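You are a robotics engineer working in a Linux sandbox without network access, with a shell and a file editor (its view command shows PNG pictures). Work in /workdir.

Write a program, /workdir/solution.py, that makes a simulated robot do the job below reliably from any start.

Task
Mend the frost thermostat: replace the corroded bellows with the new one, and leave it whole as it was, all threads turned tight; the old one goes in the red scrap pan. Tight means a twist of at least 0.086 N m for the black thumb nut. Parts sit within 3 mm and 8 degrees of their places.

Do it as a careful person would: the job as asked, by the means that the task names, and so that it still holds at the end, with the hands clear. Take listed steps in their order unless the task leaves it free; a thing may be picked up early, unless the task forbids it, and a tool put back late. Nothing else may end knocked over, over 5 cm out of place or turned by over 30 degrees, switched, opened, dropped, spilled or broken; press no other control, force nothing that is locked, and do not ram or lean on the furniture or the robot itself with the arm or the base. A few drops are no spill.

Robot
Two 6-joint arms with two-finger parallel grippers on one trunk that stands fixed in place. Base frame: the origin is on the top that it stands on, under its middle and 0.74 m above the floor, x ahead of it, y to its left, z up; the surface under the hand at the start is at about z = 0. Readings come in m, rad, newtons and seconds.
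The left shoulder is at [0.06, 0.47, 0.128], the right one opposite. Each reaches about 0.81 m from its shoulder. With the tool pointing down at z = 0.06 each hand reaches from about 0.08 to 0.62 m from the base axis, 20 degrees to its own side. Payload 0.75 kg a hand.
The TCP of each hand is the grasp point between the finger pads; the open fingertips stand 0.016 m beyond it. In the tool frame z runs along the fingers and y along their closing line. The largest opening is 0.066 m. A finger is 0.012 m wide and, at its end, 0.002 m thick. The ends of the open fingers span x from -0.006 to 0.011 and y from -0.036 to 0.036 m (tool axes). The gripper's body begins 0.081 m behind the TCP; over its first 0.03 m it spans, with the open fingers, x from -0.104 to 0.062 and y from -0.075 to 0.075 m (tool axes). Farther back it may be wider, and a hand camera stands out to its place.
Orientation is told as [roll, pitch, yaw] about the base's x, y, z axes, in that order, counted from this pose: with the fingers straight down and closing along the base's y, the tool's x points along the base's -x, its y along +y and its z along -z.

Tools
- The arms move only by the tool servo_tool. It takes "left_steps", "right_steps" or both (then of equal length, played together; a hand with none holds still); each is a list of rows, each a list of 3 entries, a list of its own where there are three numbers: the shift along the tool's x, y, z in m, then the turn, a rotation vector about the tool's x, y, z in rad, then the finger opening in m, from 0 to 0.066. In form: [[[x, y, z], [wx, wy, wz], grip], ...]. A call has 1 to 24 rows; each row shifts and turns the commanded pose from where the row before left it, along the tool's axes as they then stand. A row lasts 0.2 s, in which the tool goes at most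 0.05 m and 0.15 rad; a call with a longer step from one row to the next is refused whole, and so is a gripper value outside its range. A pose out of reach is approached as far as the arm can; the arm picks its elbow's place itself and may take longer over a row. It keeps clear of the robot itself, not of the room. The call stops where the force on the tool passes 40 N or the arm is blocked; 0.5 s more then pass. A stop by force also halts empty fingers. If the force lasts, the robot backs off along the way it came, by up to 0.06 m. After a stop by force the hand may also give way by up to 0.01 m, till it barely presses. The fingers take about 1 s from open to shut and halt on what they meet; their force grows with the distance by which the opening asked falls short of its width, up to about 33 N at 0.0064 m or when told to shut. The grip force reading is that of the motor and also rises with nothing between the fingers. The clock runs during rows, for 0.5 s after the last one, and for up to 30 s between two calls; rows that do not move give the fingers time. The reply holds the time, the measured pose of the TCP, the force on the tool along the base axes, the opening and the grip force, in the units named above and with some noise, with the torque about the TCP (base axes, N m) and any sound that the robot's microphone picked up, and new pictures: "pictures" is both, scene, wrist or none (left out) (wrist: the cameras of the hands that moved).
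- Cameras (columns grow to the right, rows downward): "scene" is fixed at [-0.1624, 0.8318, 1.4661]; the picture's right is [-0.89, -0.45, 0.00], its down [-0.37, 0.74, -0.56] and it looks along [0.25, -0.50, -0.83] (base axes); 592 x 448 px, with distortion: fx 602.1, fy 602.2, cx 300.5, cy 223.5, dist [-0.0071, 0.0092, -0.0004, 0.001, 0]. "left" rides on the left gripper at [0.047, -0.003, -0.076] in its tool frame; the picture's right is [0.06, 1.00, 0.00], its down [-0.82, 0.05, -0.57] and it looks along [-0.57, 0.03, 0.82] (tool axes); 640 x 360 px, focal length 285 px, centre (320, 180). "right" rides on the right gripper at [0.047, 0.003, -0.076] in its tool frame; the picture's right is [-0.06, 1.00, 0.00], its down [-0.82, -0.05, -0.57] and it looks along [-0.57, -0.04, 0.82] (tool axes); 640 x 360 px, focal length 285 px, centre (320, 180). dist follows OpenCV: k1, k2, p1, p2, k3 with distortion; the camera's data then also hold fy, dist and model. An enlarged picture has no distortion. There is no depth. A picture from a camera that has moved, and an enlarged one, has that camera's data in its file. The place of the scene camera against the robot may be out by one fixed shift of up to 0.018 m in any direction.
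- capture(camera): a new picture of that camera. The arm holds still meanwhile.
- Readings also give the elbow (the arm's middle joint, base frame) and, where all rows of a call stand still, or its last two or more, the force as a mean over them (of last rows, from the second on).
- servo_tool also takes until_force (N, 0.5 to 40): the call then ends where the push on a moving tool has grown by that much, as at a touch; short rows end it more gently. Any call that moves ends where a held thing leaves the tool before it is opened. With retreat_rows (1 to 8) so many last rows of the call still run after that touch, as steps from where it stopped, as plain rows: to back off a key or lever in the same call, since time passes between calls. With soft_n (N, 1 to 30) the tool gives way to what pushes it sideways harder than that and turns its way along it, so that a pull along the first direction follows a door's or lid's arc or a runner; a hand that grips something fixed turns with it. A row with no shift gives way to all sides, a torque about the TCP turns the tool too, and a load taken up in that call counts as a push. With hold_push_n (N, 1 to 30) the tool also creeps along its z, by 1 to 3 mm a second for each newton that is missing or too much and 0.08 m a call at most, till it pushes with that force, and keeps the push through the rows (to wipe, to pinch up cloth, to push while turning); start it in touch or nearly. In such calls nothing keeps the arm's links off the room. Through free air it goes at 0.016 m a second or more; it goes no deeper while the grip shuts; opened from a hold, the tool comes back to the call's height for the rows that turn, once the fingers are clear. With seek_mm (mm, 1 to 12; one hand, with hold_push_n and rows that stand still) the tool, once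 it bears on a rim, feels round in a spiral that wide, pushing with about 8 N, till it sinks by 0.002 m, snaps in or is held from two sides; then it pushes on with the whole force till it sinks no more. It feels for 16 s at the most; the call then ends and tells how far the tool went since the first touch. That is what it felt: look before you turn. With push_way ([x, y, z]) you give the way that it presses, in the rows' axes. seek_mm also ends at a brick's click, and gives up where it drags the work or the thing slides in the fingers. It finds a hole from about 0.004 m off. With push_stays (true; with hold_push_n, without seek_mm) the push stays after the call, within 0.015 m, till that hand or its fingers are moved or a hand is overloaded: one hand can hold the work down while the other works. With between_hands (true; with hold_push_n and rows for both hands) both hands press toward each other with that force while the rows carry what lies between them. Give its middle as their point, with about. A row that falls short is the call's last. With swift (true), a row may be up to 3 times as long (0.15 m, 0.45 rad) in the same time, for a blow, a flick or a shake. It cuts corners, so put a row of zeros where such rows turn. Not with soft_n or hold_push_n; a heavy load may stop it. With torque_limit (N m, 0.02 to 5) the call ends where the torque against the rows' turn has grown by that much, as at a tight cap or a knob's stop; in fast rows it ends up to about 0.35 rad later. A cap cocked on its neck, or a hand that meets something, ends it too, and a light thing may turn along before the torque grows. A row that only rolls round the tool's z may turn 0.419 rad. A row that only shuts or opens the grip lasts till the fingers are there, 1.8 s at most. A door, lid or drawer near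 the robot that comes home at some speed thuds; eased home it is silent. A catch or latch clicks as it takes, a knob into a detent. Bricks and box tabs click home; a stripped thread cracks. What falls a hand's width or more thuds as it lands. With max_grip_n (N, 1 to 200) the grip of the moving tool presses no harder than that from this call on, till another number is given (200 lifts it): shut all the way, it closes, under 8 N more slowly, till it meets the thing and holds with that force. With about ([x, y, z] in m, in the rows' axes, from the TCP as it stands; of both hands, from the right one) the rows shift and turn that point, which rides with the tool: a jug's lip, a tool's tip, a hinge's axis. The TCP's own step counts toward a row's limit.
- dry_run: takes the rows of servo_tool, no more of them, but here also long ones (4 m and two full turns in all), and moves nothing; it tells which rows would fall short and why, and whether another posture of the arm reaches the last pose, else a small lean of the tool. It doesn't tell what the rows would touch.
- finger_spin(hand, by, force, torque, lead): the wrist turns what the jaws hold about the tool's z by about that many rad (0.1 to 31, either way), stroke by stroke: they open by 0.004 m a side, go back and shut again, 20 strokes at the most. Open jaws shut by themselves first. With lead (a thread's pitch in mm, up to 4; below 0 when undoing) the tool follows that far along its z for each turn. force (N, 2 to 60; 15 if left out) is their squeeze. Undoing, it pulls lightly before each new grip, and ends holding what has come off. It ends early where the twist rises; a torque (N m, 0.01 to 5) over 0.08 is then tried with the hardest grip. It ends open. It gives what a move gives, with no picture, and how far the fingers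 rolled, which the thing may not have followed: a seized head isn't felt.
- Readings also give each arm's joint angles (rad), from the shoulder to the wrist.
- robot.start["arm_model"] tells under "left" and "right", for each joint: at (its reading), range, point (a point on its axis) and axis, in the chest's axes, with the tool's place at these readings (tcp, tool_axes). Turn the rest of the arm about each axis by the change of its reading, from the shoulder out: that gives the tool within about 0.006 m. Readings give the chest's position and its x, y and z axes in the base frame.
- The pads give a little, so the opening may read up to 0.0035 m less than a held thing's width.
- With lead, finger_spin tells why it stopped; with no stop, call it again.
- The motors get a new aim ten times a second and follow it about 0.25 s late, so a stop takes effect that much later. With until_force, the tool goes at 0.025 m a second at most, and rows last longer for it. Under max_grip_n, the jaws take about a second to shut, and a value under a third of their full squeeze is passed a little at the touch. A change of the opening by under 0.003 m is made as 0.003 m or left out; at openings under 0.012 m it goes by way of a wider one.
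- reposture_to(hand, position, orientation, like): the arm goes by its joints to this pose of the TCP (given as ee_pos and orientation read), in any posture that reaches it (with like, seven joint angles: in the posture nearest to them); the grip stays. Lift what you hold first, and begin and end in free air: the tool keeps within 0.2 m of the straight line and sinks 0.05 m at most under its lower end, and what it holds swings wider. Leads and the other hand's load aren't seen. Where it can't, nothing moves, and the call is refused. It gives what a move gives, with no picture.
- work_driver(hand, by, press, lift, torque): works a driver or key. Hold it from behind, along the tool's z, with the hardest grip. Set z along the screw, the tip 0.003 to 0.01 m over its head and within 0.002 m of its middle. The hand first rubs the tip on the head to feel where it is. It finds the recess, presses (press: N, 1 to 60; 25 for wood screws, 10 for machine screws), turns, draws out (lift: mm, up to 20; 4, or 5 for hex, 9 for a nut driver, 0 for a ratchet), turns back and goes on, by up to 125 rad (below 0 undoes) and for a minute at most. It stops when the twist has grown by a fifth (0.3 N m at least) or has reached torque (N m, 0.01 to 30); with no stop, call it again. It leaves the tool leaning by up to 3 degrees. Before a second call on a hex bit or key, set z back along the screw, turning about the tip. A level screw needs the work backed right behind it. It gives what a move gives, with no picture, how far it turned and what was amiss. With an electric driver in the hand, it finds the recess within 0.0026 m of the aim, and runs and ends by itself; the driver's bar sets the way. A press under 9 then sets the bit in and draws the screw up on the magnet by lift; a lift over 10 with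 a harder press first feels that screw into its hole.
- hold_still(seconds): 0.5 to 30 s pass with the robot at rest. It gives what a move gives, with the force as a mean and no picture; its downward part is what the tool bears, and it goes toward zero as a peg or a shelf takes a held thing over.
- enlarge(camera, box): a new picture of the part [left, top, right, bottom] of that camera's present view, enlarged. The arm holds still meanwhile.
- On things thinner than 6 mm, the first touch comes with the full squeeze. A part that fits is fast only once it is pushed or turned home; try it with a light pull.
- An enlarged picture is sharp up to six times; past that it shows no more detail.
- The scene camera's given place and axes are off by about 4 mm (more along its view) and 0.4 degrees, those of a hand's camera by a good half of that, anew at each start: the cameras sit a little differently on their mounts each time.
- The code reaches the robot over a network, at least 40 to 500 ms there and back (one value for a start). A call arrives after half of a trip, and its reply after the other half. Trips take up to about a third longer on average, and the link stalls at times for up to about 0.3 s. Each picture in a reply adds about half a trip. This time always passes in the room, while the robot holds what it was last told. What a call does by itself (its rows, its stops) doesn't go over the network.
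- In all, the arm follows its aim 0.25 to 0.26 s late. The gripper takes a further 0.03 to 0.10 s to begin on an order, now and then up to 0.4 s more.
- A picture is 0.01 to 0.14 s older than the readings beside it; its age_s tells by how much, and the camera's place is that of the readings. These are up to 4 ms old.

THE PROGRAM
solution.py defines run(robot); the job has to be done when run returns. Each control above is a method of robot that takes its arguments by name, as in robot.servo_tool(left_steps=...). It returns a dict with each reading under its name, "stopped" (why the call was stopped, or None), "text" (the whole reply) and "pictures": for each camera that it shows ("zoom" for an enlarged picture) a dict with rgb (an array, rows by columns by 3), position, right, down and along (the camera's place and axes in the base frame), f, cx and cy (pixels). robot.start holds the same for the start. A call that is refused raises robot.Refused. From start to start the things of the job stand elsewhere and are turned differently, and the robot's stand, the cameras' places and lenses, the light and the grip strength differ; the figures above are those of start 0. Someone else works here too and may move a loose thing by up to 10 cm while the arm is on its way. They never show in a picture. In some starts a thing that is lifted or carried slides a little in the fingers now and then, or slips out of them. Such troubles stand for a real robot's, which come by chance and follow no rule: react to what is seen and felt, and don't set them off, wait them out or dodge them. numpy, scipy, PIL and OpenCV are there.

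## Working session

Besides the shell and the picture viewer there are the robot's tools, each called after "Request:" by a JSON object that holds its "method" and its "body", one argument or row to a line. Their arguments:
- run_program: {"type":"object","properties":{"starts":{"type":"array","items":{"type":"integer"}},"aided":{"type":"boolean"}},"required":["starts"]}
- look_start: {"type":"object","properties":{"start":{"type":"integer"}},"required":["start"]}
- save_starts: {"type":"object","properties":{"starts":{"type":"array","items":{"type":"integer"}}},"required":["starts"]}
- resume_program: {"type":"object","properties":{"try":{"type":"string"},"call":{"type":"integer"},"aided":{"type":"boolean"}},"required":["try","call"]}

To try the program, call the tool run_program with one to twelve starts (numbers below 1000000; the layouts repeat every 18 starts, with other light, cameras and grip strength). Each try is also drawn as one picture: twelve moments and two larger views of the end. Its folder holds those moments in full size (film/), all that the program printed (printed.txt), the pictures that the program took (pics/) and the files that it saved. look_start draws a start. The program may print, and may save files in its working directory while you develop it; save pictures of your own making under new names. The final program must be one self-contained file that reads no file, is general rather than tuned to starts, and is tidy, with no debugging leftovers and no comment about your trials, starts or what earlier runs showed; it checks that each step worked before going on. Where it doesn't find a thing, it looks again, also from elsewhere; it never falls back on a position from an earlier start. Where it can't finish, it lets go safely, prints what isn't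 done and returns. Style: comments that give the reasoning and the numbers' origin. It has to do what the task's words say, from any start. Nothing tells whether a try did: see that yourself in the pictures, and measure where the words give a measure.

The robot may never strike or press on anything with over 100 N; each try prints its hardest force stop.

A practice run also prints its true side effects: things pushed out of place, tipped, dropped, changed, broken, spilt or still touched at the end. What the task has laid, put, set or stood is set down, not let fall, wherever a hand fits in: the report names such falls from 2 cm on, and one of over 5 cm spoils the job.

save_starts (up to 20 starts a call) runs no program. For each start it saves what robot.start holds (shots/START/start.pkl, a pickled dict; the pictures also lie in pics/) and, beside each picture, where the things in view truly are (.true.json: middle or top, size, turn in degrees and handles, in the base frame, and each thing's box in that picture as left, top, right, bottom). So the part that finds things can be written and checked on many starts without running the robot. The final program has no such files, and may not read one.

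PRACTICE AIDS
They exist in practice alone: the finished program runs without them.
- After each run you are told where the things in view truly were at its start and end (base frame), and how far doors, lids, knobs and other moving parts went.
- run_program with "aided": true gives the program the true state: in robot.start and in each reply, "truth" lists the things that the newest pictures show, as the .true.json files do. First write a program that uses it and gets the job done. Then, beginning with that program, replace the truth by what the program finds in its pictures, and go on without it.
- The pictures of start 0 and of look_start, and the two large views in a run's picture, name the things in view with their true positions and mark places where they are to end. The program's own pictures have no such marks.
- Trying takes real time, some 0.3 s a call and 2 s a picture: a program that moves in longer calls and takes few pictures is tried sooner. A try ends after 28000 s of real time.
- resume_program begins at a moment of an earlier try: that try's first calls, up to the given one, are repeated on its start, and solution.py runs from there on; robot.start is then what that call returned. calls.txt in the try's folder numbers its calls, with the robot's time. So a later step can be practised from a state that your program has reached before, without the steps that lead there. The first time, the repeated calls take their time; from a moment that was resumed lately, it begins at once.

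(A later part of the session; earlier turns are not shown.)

```bash
cd /workdir && cat src/00_geometry.py src/10_arm.py
```

```text
import re
from collections import namedtuple
from contextlib import suppress
from copy import copy
from functools import cached_property

import cv2
import numpy as np
from scipy.linalg import block_diag
from scipy.ndimage import minimum_filter, white_tophat
from scipy.spatial.distance import cdist
from scipy.spatial.transform import Rotation

MM = 0.001
DEG = np.pi / 180
CUBE = np.array([(x, y, z) for x in (-1, 1) for y in (-1, 1) for z in (-1, 1)])


# ---------------------------------------------------------------- poses (4 x 4, metres)

def pose(R=None, p=(0, 0, 0)):
    T = np.eye(4)
    if R is not None:
        T[:3, :3] = R
    T[:3, 3] = p
    return T


def inv(T):
    return pose(T[:3, :3].T, -T[:3, :3].T @ T[:3, 3])


def rot(v):
    return cv2.Rodrigues(np.asarray(v, float))[0]


def rotvec(R):
    return Rotation.from_matrix(R).as_rotvec()


def apply(T, points):
    return np.asarray(points) @ T[:3, :3].T + T[:3, 3]


def flat(x, y, yaw=0.0, z=0.0):
    """The pose of something that stands upright."""
    return pose(rot([0, 0, yaw]), (x, y, z))


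def shift(x=0.0, y=0.0, z=0.0):
    """A shift given in millimetres."""
    return pose(None, (x * MM, y * MM, z * MM))


def raised(T, mm):
    return shift(z=mm) @ T


def yaw_of(T):
    return np.arctan2(T[1, 0], T[0, 0])


def tilt_of(T):
    return np.arccos(np.clip(T[2, 2], -1, 1))


def wrap(angle, period=2 * np.pi):
    return (angle + period / 2) % period - period / 2


def gap(A, B):
    """The shift and the turn (base axes) that lead from pose A to pose B."""
    return np.r_[B[:3, 3] - A[:3, 3], rotvec(B[:3, :3] @ A[:3, :3].T)]


def moved(T, step):
    return pose(rot(step[3:]) @ T[:3, :3], T[:3, 3] + step[:3])


def adjoint(T):
    """Takes a small shift and turn along the axes of T to the axes that T is given in."""
    R = T[:3, :3]
    return np.block([[R, np.cross(np.eye(3), T[:3, 3]) @ R], [0 * R, R]])


def norm(v):
    return float(np.linalg.norm(v))


class Trouble(Exception):
    """A step has not worked."""


class Hidden(Trouble):
    """A part is out of sight or out of reach where it has fallen."""


# ---------------------------------------------------------------- the arms

FINGERS_DOWN = np.diag([-1.0, 1.0, -1.0])
JOINTS = [0, 1, 3, 4, 5, 6]          # the third of the seven listed joints does not move
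OPEN = 0.066
# A joint is a spring towards its aim. It slips once it lags by more than BAND, and creeps inside
# that band with the time constant CREEP. All three were measured with slow ramps and steps.
STIFFNESS = np.array([70.0, 220.0, 400.0, 20.0, 60.0, 10.0])            # N m / rad
BAND = np.array([0.25, 1.08, 0.57, 0.18, 0.43, 0.35]) * DEG
CREEP = np.array([13.0, 28.0, 8.5, 30.0, 18.0, 12.0])                   # s
SAG = np.array([0.0, -0.8, 0.0, 0.3, 0.0, -0.2]) * DEG                    # aim - angle of a joint at ease
ROW, STILL = 0.2, (np.zeros(3), np.zeros(3))                            # s; a row that does not move
STRETCH = 0.598          # shoulder to wrist; 0.606 is the straight arm


class Kinematics:
    def __init__(self, model, chest):
        self.at = np.array(model["at"])[JOINTS]
        self.limits = np.array(model["range"])[JOINTS]
        self.points = apply(chest, np.array(model["point"])[JOINTS])
        axes = np.array(model["axis"])[JOINTS] @ chest[:3, :3].T
        self.axes = axes / np.linalg.norm(axes, axis=1)[:, None]
        self.tool = chest @ pose(Rotation.from_matrix(np.array(model["tool_axes"]).T).as_matrix(), model["tcp"])
        self.roll_sign = np.sign(self.axes[5] @ self.tool[:3, 2])

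    def chain(self, q):
        """The tool's pose, and a point on each joint's axis with that axis."""
        R, p, points, axes = np.eye(3), np.zeros(3), [], []
        for axis, point, turn in zip(self.axes, self.points, q - self.at):
            here = R @ point + p
            points.append(here)
            axes.append(R @ axis)
            R = R @ rot(axis * turn)
            p = here - R @ point
        return pose(R, p) @ self.tool, np.array(points), np.array(axes)

    def forward(self, q):
        return self.chain(q)[0]

    def jacobian(self, q):
        T, points, axes = self.chain(q)
        return T, np.c_[np.cross(axes, T[:3, 3] - points), axes].T

    def inverse(self, T, q):
        for _ in range(30):
            now, J = self.jacobian(q)
            error = gap(now, T)
            if np.abs(error).max() < 1e-6:
                break
            step = np.linalg.solve(J.T @ J + 1e-7 * np.eye(6), J.T @ error)
            q = q + step * min(1.0, 0.3 / (np.abs(step).max() + 1e-12))
        return q

    def to_wrist(self, T):
        """From the shoulder to the wrist's middle, with the tool at T."""
        return apply(T @ inv(self.tool), self.points[4]) - self.points[1]

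    def solve(self, T):
        """The angles for pose T with the elbow up and the wrist not flipped over."""
        way, way_at_start = self.to_wrist(T), self.to_wrist(self.tool)
        waist = self.at[0] + self.axes[0, 2] * wrap(np.arctan2(way[1], way[0]) - np.arctan2(way_at_start[1], way_at_start[0]))
        q = np.array([waist, 0.2, 1.3, 0.0, 1.3, 0.0])
        q[5] = self.roll_sign * yaw_of(inv(self.forward(q)) @ T)
        q = self.inverse(T, q)
        return np.r_[q[:5], wrap(q[5])]


class Arm:
    """One arm: steers the soft, sticky joints to where the hand should truly be."""

    def __init__(self, robot, name, start, model):
        self.robot, self.name, self.other = robot, name, None
        self.kin = Kinematics(model, pose(np.array(start["chest axes"]).T, start["chest position"]))
        self.offset = np.zeros(6)        # true joint angles minus the read ones, learnt from the pictures
        self.opening, self.told_opening, self.hold, self.heard = OPEN, OPEN, None, ""
        self.read(start)
        self.aim, self.seen_at = self.q + SAG, self.q
        self.ease, self.ease_doubt = SAG.copy(), np.full(6, (0.5 * DEG) ** 2)

    def read(self, reply):
        name = self.name
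        told = pose(Rotation.from_euler("xyz", reply[name + "_orientation"]).as_matrix() @ FINGERS_DOWN,
                    reply[name + "_ee_pos"])
        # Angles are told in steps of 0.1 degrees, the place in steps of 0.1 mm: weigh them so.
        q = np.array(reply[name + "_joint angles"])[JOINTS]
        T, J = self.kin.jacobian(q)
        weight = np.r_[np.full(3, 1 / 0.04e-3), np.full(3, 1 / (0.035 * DEG))]
        A = J * weight[:, None]
        self.q = q + np.linalg.solve(A.T @ A + np.eye(6) / (0.04 * DEG) ** 2, A.T @ (weight * gap(T, told)))
        self.time = reply["t"]
        self.width = reply[name + "_gripper_width"]
        self.force = np.array(reply[name + "_contact_force"])
        self.torque = np.array(reply[name + "_torque"])

    @property
    def T(self):
        """The true pose of the hand, as far as it is known."""
        return self.kin.forward(self.q + self.offset)

    @property
    def roll_angle(self):
        """The last joint's angle, counted clockwise as seen from above a hand that points down."""
        return self.kin.roll_sign * self.q[5]

    def correct(self, error):
        self.offset = self.offset + error

    def angles_for(self, T, near=None):
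        return self.kin.inverse(T, (self.q if near is None else near) + self.offset) - self.offset

    def reach(self, T):
        """The angles for pose T, or None where the arm cannot work well: stretched, at a limit, or with a straight wrist."""
        if not 0.2 < norm(self.kin.to_wrist(T)) < STRETCH:
            return None
        q = self.kin.solve(T) - self.offset
        inside = (np.abs(q - self.kin.limits.mean(1)) < np.ptp(self.kin.limits, axis=1) / 2 - 0.1).all()
        return q if inside and q[4] > 0.4 and abs(q[3]) < 1.4 else None

    def play(self, steps, aims, **options):
        """One call with these steps, which take the joints' aim through aims. Returns why it ended early, if it did."""
        # A row that only works the fingers lasts till they are there; they go first, so that they drag nothing along.
        fingers = int(self.opening != self.told_opening)
        steps, aims = [STILL] * fingers + steps, [self.aim] * (1 + fingers) + aims
        rows = [[np.asarray(move).tolist(), np.asarray(turn).tolist(), float(self.opening)] for move, turn in steps]
        reply = self.robot.servo_tool(**{self.name + "_steps": rows}, **options)
        self.read(reply)
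        self.other.read(reply)
        self.heard += " ".join(line for line in reply["text"].split("\n") if line.startswith("heard"))
        self.told_opening = self.opening
        # A row that would lead into the robot itself is left out, and is the call's last.
        short = re.search(r"as far as the arm can: row (\d+)", reply["text"])
        self.aim = aims[int(short[1]) - 1 if short else -1]
        # A stop makes the measured pose the commanded one, for both arms.
        for arm in (self, self.other) if reply["stopped"] else ():
            arm.aim, arm.ease_doubt = arm.q, np.full(6, (0.5 * DEG) ** 2)
        if "left the tool" in str(reply["stopped"]):
            raise Trouble("something has slipped from the %s hand" % self.name)
        return reply["stopped"] or short and "out of reach"

    def resync(self):
        """Rows are steps from a commanded pose that is never told. In free air, this makes it known again."""
        self.aim, T = self.q, self.kin.forward(self.q)
        reply = self.robot.reposture_to(hand=self.name, position=T[:3, 3].tolist(), like=np.insert(self.q, 2, 0).tolist(),
                                        orientation=Rotation.from_matrix(T[:3, :3] @ FINGERS_DOWN).as_euler("xyz").tolist())
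        self.read(reply)

    def send(self, aims, free=True, **options):
        """Play one row for each set of joint aims. In free air, learn from the outcome where the joints are at ease."""
        for first in range(0, len(aims), 23):
            part, q, time = [self.aim] + aims[first:first + 23], self.q, self.time
            poses = [self.kin.forward(aim) for aim in part]
            steps = [inv(A) @ B for A, B in zip(poses, poses[1:])]
            stopped = self.play([(D[:3, 3], rotvec(D[:3, :3])) for D in steps], part[1:], **options)
            if stopped:
                return stopped
            if free:
                self.learn_ease(q, part, self.time - time)
        return None

    def learn_ease(self, q, aims, duration):
        def outcome(ease):
            angle = q
            spans = [max(duration - ROW * len(aims) - 0.1, 0.0)] + [ROW] * (len(aims) - 2) + [0.5]
            for aim, span in zip(aims, spans):
                lag = np.clip(aim - ease - angle, -BAND, BAND)
                angle = aim - ease - lag * np.exp(-span / CREEP)
            return angle
        probe = np.sqrt(self.ease_doubt)
        slope = (outcome(self.ease + probe) - outcome(self.ease - probe)) / (2 * probe)
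        self.ease_doubt = self.ease_doubt + (0.02 * DEG) ** 2 + min(0.3 * norm(self.q - q), 0.2) * (1.0 * DEG) ** 2
        noise = (0.04 * DEG) ** 2 + (0.12 * DEG * slope) ** 2
        gain = self.ease_doubt * slope / (self.ease_doubt * slope ** 2 + noise)
        surprise = self.q - outcome(self.ease)
        if np.abs(surprise).max() > 1.5 * DEG:      # friction cannot explain this: something was in the way
            return
        self.ease = np.clip(self.ease + gain * surprise, SAG - 1.2 * DEG, SAG + 1.2 * DEG)
        self.ease_doubt = self.ease_doubt * (1 - gain * slope)

    def ramp(self, start, end, speed=0.1):
        """Joint aims, one a row, that lead evenly from start to end within the limits of a row."""
        way = [self.kin.forward(q) for q in np.linspace(start, end, 6)]
        step = 5 * np.array([gap(A, B) for A, B in zip(way, way[1:])])
        count = max(np.linalg.norm(step[:, :3], axis=1).max() / (speed * ROW), np.linalg.norm(step[:, 3:], axis=1).max() / 0.135,
                    np.abs(end - start)[:5].max() / 0.1, 1)
        return list(np.linspace(start, end, int(np.ceil(count)) + 1)[1:])

    def stride(self, *targets, speed=0.1, dwell=4, **options):
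        """Take the joints through these sets of angles."""
        aims, here = [self.aim], self.q
        for target in np.clip(targets, *(self.kin.limits + [0.04, -0.04]).T):
            change = target - here
            # Lead by most of the friction band for a real move; a tiny one is left to the creep, which
            # cannot overshoot. The shoulder hardly creeps, so it is led sooner.
            lead = np.sign(change) * np.minimum(np.abs(change) * [2, 8, 2, 2, 2, 2], [0.7, 0.88, 0.7, 0.7, 0.7, 0.7] * BAND)
            first, last = here + self.ease + lead, target + self.ease + lead
            leg = self.ramp(first, last, speed)
            aims += self.ramp(aims[-1], first) + leg if len(leg) > 1 else self.ramp(aims[-1], last)
            here = target
        return self.send(aims[1:] + aims[-1:] * dwell, **options)

    def roll(self, angle, step=0.35, **options):
        """Turn about the tool's z alone; such rows may be longer. Clockwise from above is positive."""
        count = max(int(np.ceil(abs(angle) / step)), 1)
        aims = list(np.linspace(self.aim, self.aim + np.eye(6)[5] * self.kin.roll_sign * angle, count + 1)[1:])
        return self.play([(np.zeros(3), [0, 0, angle / count])] * count + [STILL], aims + aims[-1:], **options)

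    def nudge(self, T, **options):
        """A small move, made by the wrist where a slight lean allows it: the wrist sticks least."""
        error = gap(self.T, T)
        lean = norm(error[3:])
        error[3:] *= max(0.0, 1 - 0.3 * DEG / (lean + 1e-9))
        if norm(error[:3]) > 4 * MM or lean > 1.2 * DEG:
            return self.stride(self.angles_for(T), **options)
        weight = np.array([1, 1, 0.5, 0.04, 0.04, 0.08])
        A = self.kin.jacobian(self.q + self.offset)[1] * weight[:, None]
        reluctance = np.diag([0.1, 0.01, 0.15, 0.03, 0.03, 0.01]) ** 2
        return self.stride(self.q + np.linalg.solve(A.T @ A + reluctance, A.T @ (weight * error)), **options)

    def settle(self, T, within=0.5, tries=6, **options):
        """Bring the hand to pose T, to within so many mm sideways."""
        for _ in range(tries):
            error = gap(self.T, T)
            if norm(error[:2]) < within * MM and abs(error[2]) < (within + 0.4) * MM and norm(error[3:]) < 1.2 * DEG:
                return True
            self.nudge(T, **options)
        return False

    def come_down(self, T, within):
        """Arrive at pose T from above, so that the joints have taken up their slack and will go on straight."""
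        aim = T
        for _ in range(4):
            self.stride(self.angles_for(raised(aim, 8)), self.angles_for(aim), speed=0.03, dwell=0, free=False)
            error = gap(self.T, T)
            print("      come_down", error[:3] / MM, error[3:] / DEG)  # DEV
            if norm(error[:2]) < within * MM and abs(error[2]) < 2 * MM and norm(error[3:]) < 0.8 * DEG:
                return
            aim = moved(aim, 0.6 * error)

    def go_on(self, mm):
        """Go on downwards by so many mm."""
        start = self.T
        aims = [self.aim + self.angles_for(raised(start, -part)) - self.q for part in np.linspace(0, mm, 2 + int(mm / 4))[1:]]
        return self.send(aims + aims[-1:], free=False)

    def loaded(self, q, force):
        """The aims with which the hand, held at angles q, exerts this force (base axes)."""
        torque = self.kin.jacobian(q)[1][:3].T @ force
        spring = torque / STIFFNESS
        return q + self.ease + spring + np.clip(3 * spring, -0.85 * BAND, 0.85 * BAND)

    def push(self, force, q=None, speed=0.02):
        aim = self.loaded(self.q if q is None else q, np.asarray(force, float))
        return self.send(self.ramp(self.aim, aim, speed) + [aim] * 2, free=False)

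    def grip(self, opening, **options):
        self.opening = opening
        return self.send([self.aim] * 2, free=False, **options)
```

```bash
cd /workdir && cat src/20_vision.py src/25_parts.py
```

```text
# ---------------------------------------------------------------- shapes and how they look

# Each colour as the cameras mostly show it, and how far its three tones (see below) stray with the light.
COLOURS = dict(table=((82, 98, 68), (0.6, 0.09, 0.14)), black=((50, 46, 42), (0.4, 0.09, 0.12)),
               grey=((78, 73, 70), (0.35, 0.09, 0.12)), white=((205, 195, 175), (0.27, 0.11, 0.14)),
               red=((180, 42, 32), (0.6, 0.5, 0.4)), green=((45, 130, 52), (0.6, 0.35, 0.2)),
               brass=((195, 145, 48), (0.45, 0.2, 0.25)), rust=((85, 64, 42), (0.4, 0.16, 0.16)),
               jet=((20, 19, 17), (0.3, 0.09, 0.12)), printed=((225, 218, 205), (0.25, 0.11, 0.14)))
NAMES = list(COLOURS)
TABLE, GREEN, PRINTED = NAMES.index("table"), NAMES.index("green"), NAMES.index("printed")
DULL = len(NAMES)        # mirrors its surroundings or hardly shows: it hides things but gives no edges


def tone(rgb):
    """Brightness and two hues, on a log scale so that shade only shifts the first."""
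    r, g, b = np.moveaxis(np.log(np.asarray(rgb, np.float32) + 20), -1, 0)
    return np.stack([(r + g + b) / 3, 1.6 * (r - g), b - (r + g) / 2], -1)


TONES = np.vstack([tone([rgb for rgb, _ in COLOURS.values()]), np.zeros(3)])


class Solid:
    """An upright box or cylinder between two corners (given in mm)."""

    def __init__(self, is_round, colour, low, high, facing=None):
        self.is_round, self.colour, self.facing = is_round, NAMES.index(colour) if colour else DULL, facing
        self.low, self.high = np.array(low) * MM, np.array(high) * MM
        self.middle, self.half = (self.low + self.high) / 2, (self.high - self.low) / 2

    def hit(self, eye, rays):
        """How far along each ray it is met (inf if never), and on which face."""
        a, b = (self.low - eye) / rays, (self.high - eye) / rays
        near, far = np.minimum(a, b), np.maximum(a, b)
        if self.is_round:
            c = eye[:2] - self.middle[:2]
            A, B = (rays[:, :2] ** 2).sum(1), rays[:, :2] @ c
            root = np.sqrt(np.maximum(B * B - A * (c @ c - self.half[0] ** 2), 0))
            near[:, :2], far[:, :2] = ((-B - root) / A)[:, None], ((-B + root) / A)[:, None]
        depth = near.max(1)
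        return np.where((depth < far.min(1)) & (depth > 0), depth, np.inf), near.argmax(1)

    def outline(self, eye, step):
        """Points along every line that may show as an edge, each with the line's direction."""
        lines, parts = [], []
        if self.is_round:
            radius, to_eye = self.half[0], eye[:2] - self.middle[:2]
            turns = np.linspace(0, 2 * np.pi, max(10, int(2 * np.pi * radius / step)), endpoint=False)
            ring = np.c_[np.cos(turns), np.sin(turns), 0 * turns]
            for z in (1, -1) if self.half[2] > 0.2 * MM else (1,):
                parts.append(np.c_[self.middle + (ring + [0, 0, z]) * self.half, np.cross([0, 0, 1], ring)])
            if norm(to_eye) > radius:
                for turn in np.arctan2(to_eye[1], to_eye[0]) + np.array([1, -1]) * np.arccos(radius / norm(to_eye)):
                    lines.append(([np.cos(turn), np.sin(turn), 0], 2))
        else:
            lines = [(np.roll([0, u, v], axis), axis) for axis in range(3) for u in (-1, 1) for v in (-1, 1)]
        for centre, axis in lines:
            count, along = int(2 * self.half[axis] / step), np.eye(3)[axis]
            spread = (2 * np.arange(count)[:, None] + 1) / max(count, 1) - 1
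            parts.append(np.c_[self.middle + (centre + spread * along) * self.half, np.tile(along, (count, 1))])
        return np.vstack(parts)

    def distance(self, points):
        out = np.abs(points - self.middle)
        if self.is_round:
            out = np.stack([np.hypot(out[..., 0], out[..., 1]), out[..., 2]], -1) - self.half[1:]
        else:
            out = out - self.half
        return np.linalg.norm(np.maximum(out, 0), axis=-1) + np.minimum(out.max(-1), 0)


def box(colour, x0, x1, y0, y1, z0, z1, facing=None):
    return Solid(False, colour, (x0, y0, z0), (x1, y1, z1), facing)


def disc(colour, radius, z0, z1, x=0.0, y=0.0):
    return Solid(True, colour, (x - radius, y - radius, z0), (x + radius, y + radius, z1))


def lit(solids, T):
    """Bright metal is white only while it faces up."""
    return [solid for solid in solids if solid.facing is None or T[2, :3] @ solid.facing > 0.6]


def cast(shapes, rays):
    """Depth, colour and face number of what rays from the origin meet among (solids, pose) pairs."""
    depth, colour, face = np.full(len(rays), np.inf), np.zeros(len(rays), int), np.full(len(rays), -1)
    length = (rays ** 2).sum(1)
    for i, (solids, T) in enumerate(shapes):
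        eye, turned = inv(T)[:3, 3], rays @ T[:3, :3] + 1e-12
        for k, solid in enumerate(solids):
            way = solid.middle - eye
            near = np.flatnonzero((turned @ way) ** 2 >= (way @ way - solid.half @ solid.half) * length)
            if len(near):
                here, side = solid.hit(eye, turned[near])
                nearer = here < depth[near]
                near = near[nearer]
                depth[near], colour[near], face[near] = here[nearer], solid.colour, 4 * (100 * i + k) + side[nearer]
    return depth, colour, face


def twisted(T, twist):
    """A pose after a small shift and turn along its own axes."""
    return T @ pose(rot(twist[3:]), twist[:3])


class Picture:
    def __init__(self, data):
        rgb, self.f = data["rgb"], data["f"]
        self.centre = np.array([data["cx"], data["cy"]]) - 0.5       # pixel 0 covers 0 to 1
        if "dist" in data:
            K = np.array([[self.f, 0, self.centre[0]], [0, self.f, self.centre[1]], [0, 0, 1]])
            rgb = cv2.undistort(rgb, K, np.asarray(data["dist"], float))
        self.rgb, self.size = rgb, np.array(rgb.shape[1::-1])
        self.tone = tone(cv2.GaussianBlur(rgb.astype(np.float32), (0, 0), 0.6))
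        self.hidden = np.zeros(rgb.shape[:2], np.uint8)
        axes = np.c_[data["right"], data["down"], data["along"]]
        self.told = pose(Rotation.from_matrix(axes).as_matrix(), data["position"])

    def pixels(self, points):
        return points[..., :2] / np.maximum(points[..., 2:], 1e-3) * self.f + self.centre

    def rays(self, pixels):
        return np.c_[(pixels - self.centre) / self.f, np.ones(len(pixels))]

    def hide(self, points):
        """Leave out what lies behind the hull of these points (camera axes)."""
        cv2.fillConvexPoly(self.hidden, cv2.convexHull(self.pixels(points).clip(-5000, 5000).astype(np.int32)), 1)

    def shows(self, pixels):
        u, v = np.moveaxis(np.clip(pixels, 0, self.size - 1).astype(int), -1, 0)
        return ((pixels > 3) & (pixels < self.size - 4)).all(-1) & (self.hidden[v, u] == 0)

    @cached_property
    def likeness(self):
        """For each pixel and colour, 0 to 1: how well they agree. The green top shows the camera's colour cast."""
        tones = self.tone[self.hidden == 0]
        top = tones[(np.abs(tones - TONES[TABLE]) < [0.6, 0.18, 0.2]).all(1)]
        cast_off = (np.median(top, 0) - TONES[TABLE]) * [0.5, 1, 1] if len(top) > 5000 else 0
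        layers = [1 / (1 + (((self.tone - cast_off - middle) / spread) ** 2).sum(-1) ** 2 / 25)
                  for middle, (_, spread) in zip(TONES, COLOURS.values())]
        # Unlike a white wall, printed paper has strokes on it.
        kernel = np.ones((17, 17))
        paper = cv2.morphologyEx(layers[PRINTED], cv2.MORPH_CLOSE, kernel) * (self.hidden == 0)
        strokes = (cv2.morphologyEx(self.tone[..., 0], cv2.MORPH_BLACKHAT, kernel) > 0.2) * (paper > 0.5)
        layers[PRINTED] = paper * np.minimum(cv2.blur(np.float32(strokes), (41, 41)) / 0.08, 1)
        return np.float32(layers + [0 * layers[0]]) * (self.hidden == 0)

    def edges(self, shapes, index):
        """The visible edge points of one shape: place on it, pixel, normal, and the step in tone to expect."""
        solids, T = shapes[index]
        eye = inv(T)[:3, 3]
        step = 3.5 * norm(eye) / self.f
        found = [(k, solid.outline(eye, step)[:0 if solid.colour == DULL else None]) for k, solid in enumerate(solids)]
        lines = np.vstack([points for _, points in found])
        owner = 100 * index + np.concatenate([np.full(len(points), k) for k, points in found])
        seen = apply(T, lines[:, :3])
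        at = self.pixels(seen)
        along = (self.pixels(apply(T, lines[:, :3] + 1e-4 * lines[:, 3:])) - at) / 1e-4
        length = np.linalg.norm(along, axis=1)
        keep = (seen[:, 2] > 0.02) & self.shows(at) & (length * seen[:, 2] > 0.3 * self.f)
        points, at, owner, seen = lines[keep, :3], at[keep], owner[keep], seen[keep]
        normal = along[keep, ::-1] * [-1, 1] / length[keep, None]
        depth, colour, face = (a.reshape(4, -1) for a in cast(
            shapes, self.rays(np.vstack([at + k * normal for k in (-0.1, 0.1, -1.8, 1.8)]))))
        keep = ((depth[:2].min(0) > seen[:, 2] - 0.8 * MM) & (face[0] != face[1]) & (face[:2] // 4 == owner).any(0)
                & (colour[:2] == colour[2:]).all(0))
        # Where a mirroring face borders on a coloured one, the edge shows but its step is unknown.
        contrast = (TONES[colour[1]] - TONES[colour[0]]) * (colour[:2] != DULL).all(0)[:, None]
        return points[keep], at[keep], normal[keep], contrast[keep]

    def profiles(self, at, normal, contrast, reach):
        """How strongly the expected step shows across each edge, at every half pixel up to reach."""
        steps = np.arange(-reach - 1, reach + 1.1, 0.5)
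        line = at[:, None] + normal[:, None] * steps[:, None]
        tones = 0
        for k in (-1.2, 0, 1.2):
            grid = (line + k * (normal[:, ::-1] * [1, -1])[:, None]).astype(np.float32)
            tones = tones + cv2.remap(self.tone, grid, None, cv2.INTER_LINEAR, borderMode=cv2.BORDER_REPLICATE) / 3
        change, size = tones[:, 4:] - tones[:, :-4], np.linalg.norm(contrast, axis=1)[:, None]
        # Shade and gloss can turn a step in brightness round; the step in hue remains.
        signed = np.maximum(*(np.einsum("nsc,nc->ns", change, way / np.maximum(np.linalg.norm(way, axis=1), 0.3)[:, None])
                              for way in (contrast, contrast * [0, 1, 1])))
        return steps[2:-2], np.maximum(np.where(size > 0.2, signed, 0.4 * np.linalg.norm(change, axis=2)), 0)

    def slopes(self, T, points, normal):
        """How many pixels each edge moves along its normal for a twist of the shape."""
        seen = apply(T, points)
        across = np.c_[normal, -(normal * seen[:, :2]).sum(1) / seen[:, 2]] * self.f / seen[:, 2:] @ T[:3, :3]
        return np.c_[across, np.cross(points, across)]


def best_on_grid(J, doubt, steps, strength):
    """Try all values of the three twists that move the edges most, so that no near-by edge misleads the fit."""
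    root = np.linalg.cholesky(doubt)
    power, ways = np.linalg.eigh(root.T @ J.T @ J @ root / len(J))
    ranges = [np.linspace(-3.2, 3.2, 2 * min(int(2.2 * np.sqrt(max(p, 0))), 13) + 1) for p in power[-3:]]
    grid = np.stack(np.meshgrid(*[r if len(r) > 1 else [0.0] for r in ranges]), -1).reshape(-1, 3)
    twists = grid @ (root @ ways[:, -3:]).T
    some = np.arange(0, len(J), 1 + len(J) // 200)
    value = cv2.blur(cv2.dilate(strength[some], np.ones((1, 3))), (3, 1))
    index = np.clip((twists @ J[some].T - steps[0]) * 2 + 0.5, 0, len(steps) - 1).astype(int)
    return twists[np.argmax(value[np.arange(len(some)), index].mean(1) - 0.002 * (grid ** 2).sum(1))]


def agreement(normals, found, unseen):
    """The share of the edges that were found, in the direction where it is worst; it is `unseen` where there are none.

    Something that has slid along its length still matches with its long sides; this does not let it pass.
    """
    everything = normals.T @ normals + 4 * np.eye(2)
    return float(np.linalg.eigvals(np.linalg.solve(everything, normals.T * found @ normals + 4 * unseen * np.eye(2))).real.min())


def track(picture, shapes, count, doubt, unseen):
    """Fit the first count shapes to the picture; the others only hide them.

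    Returns their twists, the information that the picture gives on these, and how well the picture shows
    the edges between like colours (which are faint) and those between unlike ones.
    """
    twist, prior, reach = np.zeros(6 * count), np.linalg.inv(doubt), None
    for _ in range(3):
        now = [(solids, twisted(T, twist[6 * i:6 * i + 6]) if i < count else T) for i, (solids, T) in enumerate(shapes)]
        found = [picture.edges(now, i) for i in range(count)]
        if sum(len(edges[0]) for edges in found) < 8:
            return 0 * twist, 0 * doubt, 0.0, unseen
        J = block_diag(*[picture.slopes(now[i][1], found[i][0], found[i][2]) for i in range(count)])
        first = reach is None
        reach = int(np.clip(2 + 4 * np.sqrt((J @ doubt * J).sum(1).mean()), 3, 40)) if first else max(2, min(reach // 2, 5))
        _, at, normal, contrast = (np.vstack(column) for column in zip(*found))
        steps, step = picture.profiles(at, normal, contrast, reach)
        strength = step ** 2 / (step ** 2 + 0.1 ** 2) * np.sqrt(np.minimum(step / 0.6, 1))
        change = best_on_grid(J, doubt, steps, strength.astype(np.float32)) if first and reach > 4 else 0 * twist
        left, middle, right = step[:, :-2], step[:, 1:-1], step[:, 2:]
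        places = steps[1:-1] + np.clip(0.25 * (left - right) / np.minimum(left - 2 * middle + right, -1e-9), -0.25, 0.25)
        strength = strength[:, 1:-1] * ((middle >= left) & (middle > right))
        rows, sure = np.arange(len(J)), np.linalg.norm(contrast, axis=1) > 0.2
        for width in np.geomspace(min(0.6 * reach, 2.5), 0.8, 4):
            likely = strength * np.exp(-0.5 * ((places - (J @ change)[:, None]) / width) ** 2)
            best = likely.argmax(1)
            weight = likely[rows, best] / (likely[rows, best] + 0.1)
            weighted = J.T * weight * np.where(sure, 1, 0.3) / (2 * width) ** 2    # neighbours share their errors
            information = weighted @ J
            change = np.linalg.solve(information + prior, weighted @ places[rows, best] - prior @ twist)
        twist = twist + change
    picture.last = found, places[rows, best] - J @ change, weight * np.where(sure, 1, 0.3), J  # DEV
    return twist, information, weight[~sure].sum() / ((~sure).sum() + 4), agreement(normal[sure], weight[sure] > 0.45, unseen)


def surface(shapes, xy, side=1):
    """The height (-1 where there is none) and the colour of the shapes' top at these places; with side -1, their depth from below."""
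    eye = pose(rot([np.pi * (side > 0), 0, 0]), (0, 0, 100.0 * side))       # from this far the rays are all but parallel
    rays = apply(inv(eye), np.c_[xy.reshape(-1, 2), np.zeros(xy.size // 2)])
    depth, colour, _ = cast([(solids, inv(eye) @ T) for solids, T in shapes], rays / rays[:, 2:])
    return np.where(np.isfinite(depth), 100.0 - depth, -1).reshape(xy.shape[:-1]), colour.reshape(xy.shape[:-1])


def pattern(shapes, size):
    """Points on top of the shapes with their colours, and a ring round them at the heights of their underside and top."""
    grid = np.arange(-8.5, 9) * size / 14
    xy = np.stack(np.meshgrid(grid, grid), -1)
    shapes = [([solid for solid in solids if solid.colour != DULL], T) for solids, T in shapes]
    (top, colour), (minus_bottom, _) = surface(shapes, xy), surface(shapes, xy, -1)
    rim, minus_foot = cv2.dilate(top, np.ones((3, 3))), cv2.dilate(minus_bottom, np.ones((3, 3)))
    inside, ring = top > -1, (top == -1) & (rim > -1)
    return np.c_[xy[inside], top[inside]], colour[inside], np.c_[xy[ring], -minus_foot[ring]], np.c_[xy[ring], rim[ring]]


def vote(views, shapes, size, centre, radius, ground, turns, allowed):
    """Search round centre for where the colours in (picture, camera pose) views fit the shapes, at so many turns.

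    They rest on the table or on top of the ground shapes.
    Returns the best few as (fit, pose); each plain view adds about 0.8 to the fit.
    """
    top, colour, low_ring, high_ring = pattern(shapes, size)
    main = np.bincount(colour).argmax()
    share = 1 / np.sqrt(np.bincount(colour)[colour])      # a small patch of another colour tells much
    normal = np.r_[-np.linalg.lstsq(top[:, :2] - top[:, :2].mean(0), top[:, 2], rcond=None)[0], 1]
    normal, maps = normal / norm(normal), []
    for picture, _ in views:
        like, visible = picture.likeness, picture.hidden == 0
        maps.append((np.pad(like - like[TABLE] - 0.15 * visible, ((0, 0), (1, 1), (1, 1))),
                     np.pad(np.maximum(like[TABLE], like[GREEN] * (main != GREEN)) - like[main] - 0.4 * visible, 1)))

    def on_ground(places):
        return np.c_[places, np.maximum(surface(ground, places[:, :2])[0], 0)]

    def placed(places, points):
        x, y, yaw, z = places.T[..., None]
        return np.stack([x + np.cos(yaw) * points[:, 0] - np.sin(yaw) * points[:, 1],
                         y + np.sin(yaw) * points[:, 0] + np.cos(yaw) * points[:, 1], z + points[:, 2]], -1)

    def lookup(picture, C, points):
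        u, v = np.moveaxis(np.clip(picture.pixels(apply(inv(C), points)) + 1.5, 0, picture.size + 1).astype(int), -1, 0)
        return v, u

    def fit(places, some=slice(None)):
        places = on_ground(places)
        tops, *rings = (placed(places, points[some]) for points in (top, low_ring, high_ring))
        middle, tip = np.moveaxis(placed(places, top.mean(0) + [0 * normal, normal]), 1, 0)
        total = 0
        for (picture, C), (inside, around) in zip(views, maps):
            # Seen edge on, a face would fit into any sliver of its colour.
            squarely = ((tip - middle) * (C[:3, 3] - middle)).sum(1) / np.linalg.norm(C[:3, 3] - middle, axis=1)
            total += np.clip(squarely / 0.6, 0, 1) * (inside[(colour[some], *lookup(picture, C, tops))] @ share[some] / share[some].sum()
                                                      + 0.6 * np.maximum(*(around[lookup(picture, C, ring)] for ring in rings)).mean(1))
        return total

    def grid(reach, step, angles):
        line = np.arange(-np.floor(reach / step), np.floor(reach / step) + 1) * step
        return np.stack(np.meshgrid(line, line, np.unique(angles)), -1).reshape(-1, 3)

    step, turn = min(size / 7, 0.03), 2 * np.pi / turns
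    places = grid(radius, step, np.arange(turns) * turn) + np.r_[centre, 0]
    places = places[(np.hypot(*(places[:, :2] - centre).T) < radius) & allowed(places)]
    scores = np.concatenate([fit(part, slice(0, None, 3)) for part in np.array_split(places, 1 + len(places) // 4000)])
    results = []
    for _ in range(5):
        best = places[scores.argmax()]
        scores[(np.hypot(*(places - best)[:, :2].T) < 0.3 * size) & (np.abs(wrap(places[:, 2] - best[2], np.pi / 2)) < 25 * DEG)] = -np.inf
        for fine in (3, 8):
            near = best + grid(2.01 / fine * step, step / fine, np.arange(-2, 3) * turn / fine * (turns > 1))
            near_scores = fit(near)
            best = near[np.argmax(near_scores - 0.01 * np.hypot(*(near - best)[:, :2].T) / size)]
        results.append((near_scores.max(), flat(*on_ground(best[None])[0])))
    return sorted(results, key=lambda result: -result[0])


# ---------------------------------------------------------------- the things of the job
# Sizes in mm, fitted to close pictures of each part. A part's origin is the middle of its underside.

STUDS = (-30, 46)        # along the plate; the terminal block is at its -x end
PITCH, THREAD = 0.8 * MM, 6.05      # an M5 thread; turns from tight to free
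AXIS = 8                 # bellows, spindle and knob stand here
PLATE = ([box("black", -61.35, 61.35, -27.55, 27.55, 0.3, 10.3), box("white", -51.75, -38.05, -16.85, 16.85, 10.3, 22)]
         + [disc("grey", 2.5, 22, 22.8, -45, y) for y in (-11, 0, 11)]
         + [solid for x in STUDS for solid in (disc(None, 4.65, 10.3, 32.8, x), disc("white", 4.65, 32.8, 33, x),
                                               disc("white", 2.55, 33, 47.3, x))])
BRIDGE = ([box(None, -47, 47, -12.1, 12.1, 0, 7.8), box("white", -47, 47, -12.1, 12.1, 7.8, 8, (0, 0, 1)),
           box("white", -47, 47, 12.1, 12.2, 0, 8, (0, 1, 0)), box("white", -47, 47, -12.2, -12.1, 0, 8, (0, -1, 0)),
           box("red", -11.75, 11.75, -10.65, 10.65, 8, 15), disc("brass", 5.05, 15, 19.1), disc("brass", 3.1, 19.1, 33.7)]
          + [disc("black", 2.85, 8, 8.05, x - AXIS) for x in STUDS]
          + [box("brass", x - 2.5, x + 2.5, -15.4, 15.4, 12, 12.3) for x in (-6.15, 6.15)])
NUT = [disc("jet", 7.6, 0.3, 9.6)]
NEW_BELLOWS = [disc("brass", 19, 6, 19.1), disc("brass", 3.75, 19.1, 20.8), disc("brass", 7.75, 0, 6)]
OLD_BELLOWS = [disc("rust", 19, 6, 19.1), disc(None, 8, 0, 6)]
COVER = [box("white", -61.8, 61.8, -27.9, 27.9, 0, 47), disc("black", 4.5, 47, 47.05, AXIS)]
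KNOB = [disc("grey", 21.8, 0, 2.2), disc("grey", 15.3, 2.2, 18.5), disc("white", 12, 18.5, 19)]
TRAY_FLOOR = 4


def tray(colour, x, y, height, wall=6):
    return [box(colour, -x, x, -y, y, 0, TRAY_FLOOR), box(colour, -x, x, -y, wall - y, 0, height),
            box(colour, -x, x, y - wall, y, 0, height), box(colour, -x, wall - x, -y, y, 0, height),
            box(colour, x - wall, x, -y, y, 0, height)]


SPARES_TRAY, SCRAP_PAN = tray("green", 65, 55, 24), tray("red", 70, 60, 30)
# The leaflet is an A3 card that leans back on a prop; its origin is under the card's middle.
CARD, CARD_PLACE = [box("printed", -210, 210, 0, 2, 0, 297)], pose(rot([-26.5 * DEG, 0, 0]), (0, -66 * MM, 0))
PROP = [box(None, -210, 210, 20, 130, 0, 150)]
# The robot's own middle post, which leans back from a round foot at the origin.
POST_FOOT = [disc(None, 46, 0, 45), disc(None, 42, 45, 75), disc(None, 32, 75, 115)]
POST, POST_PLACE = [disc(None, 23, 0, 650)], pose(rot([0, -17.5 * DEG, 0]), (0, 0, 0.08))
```

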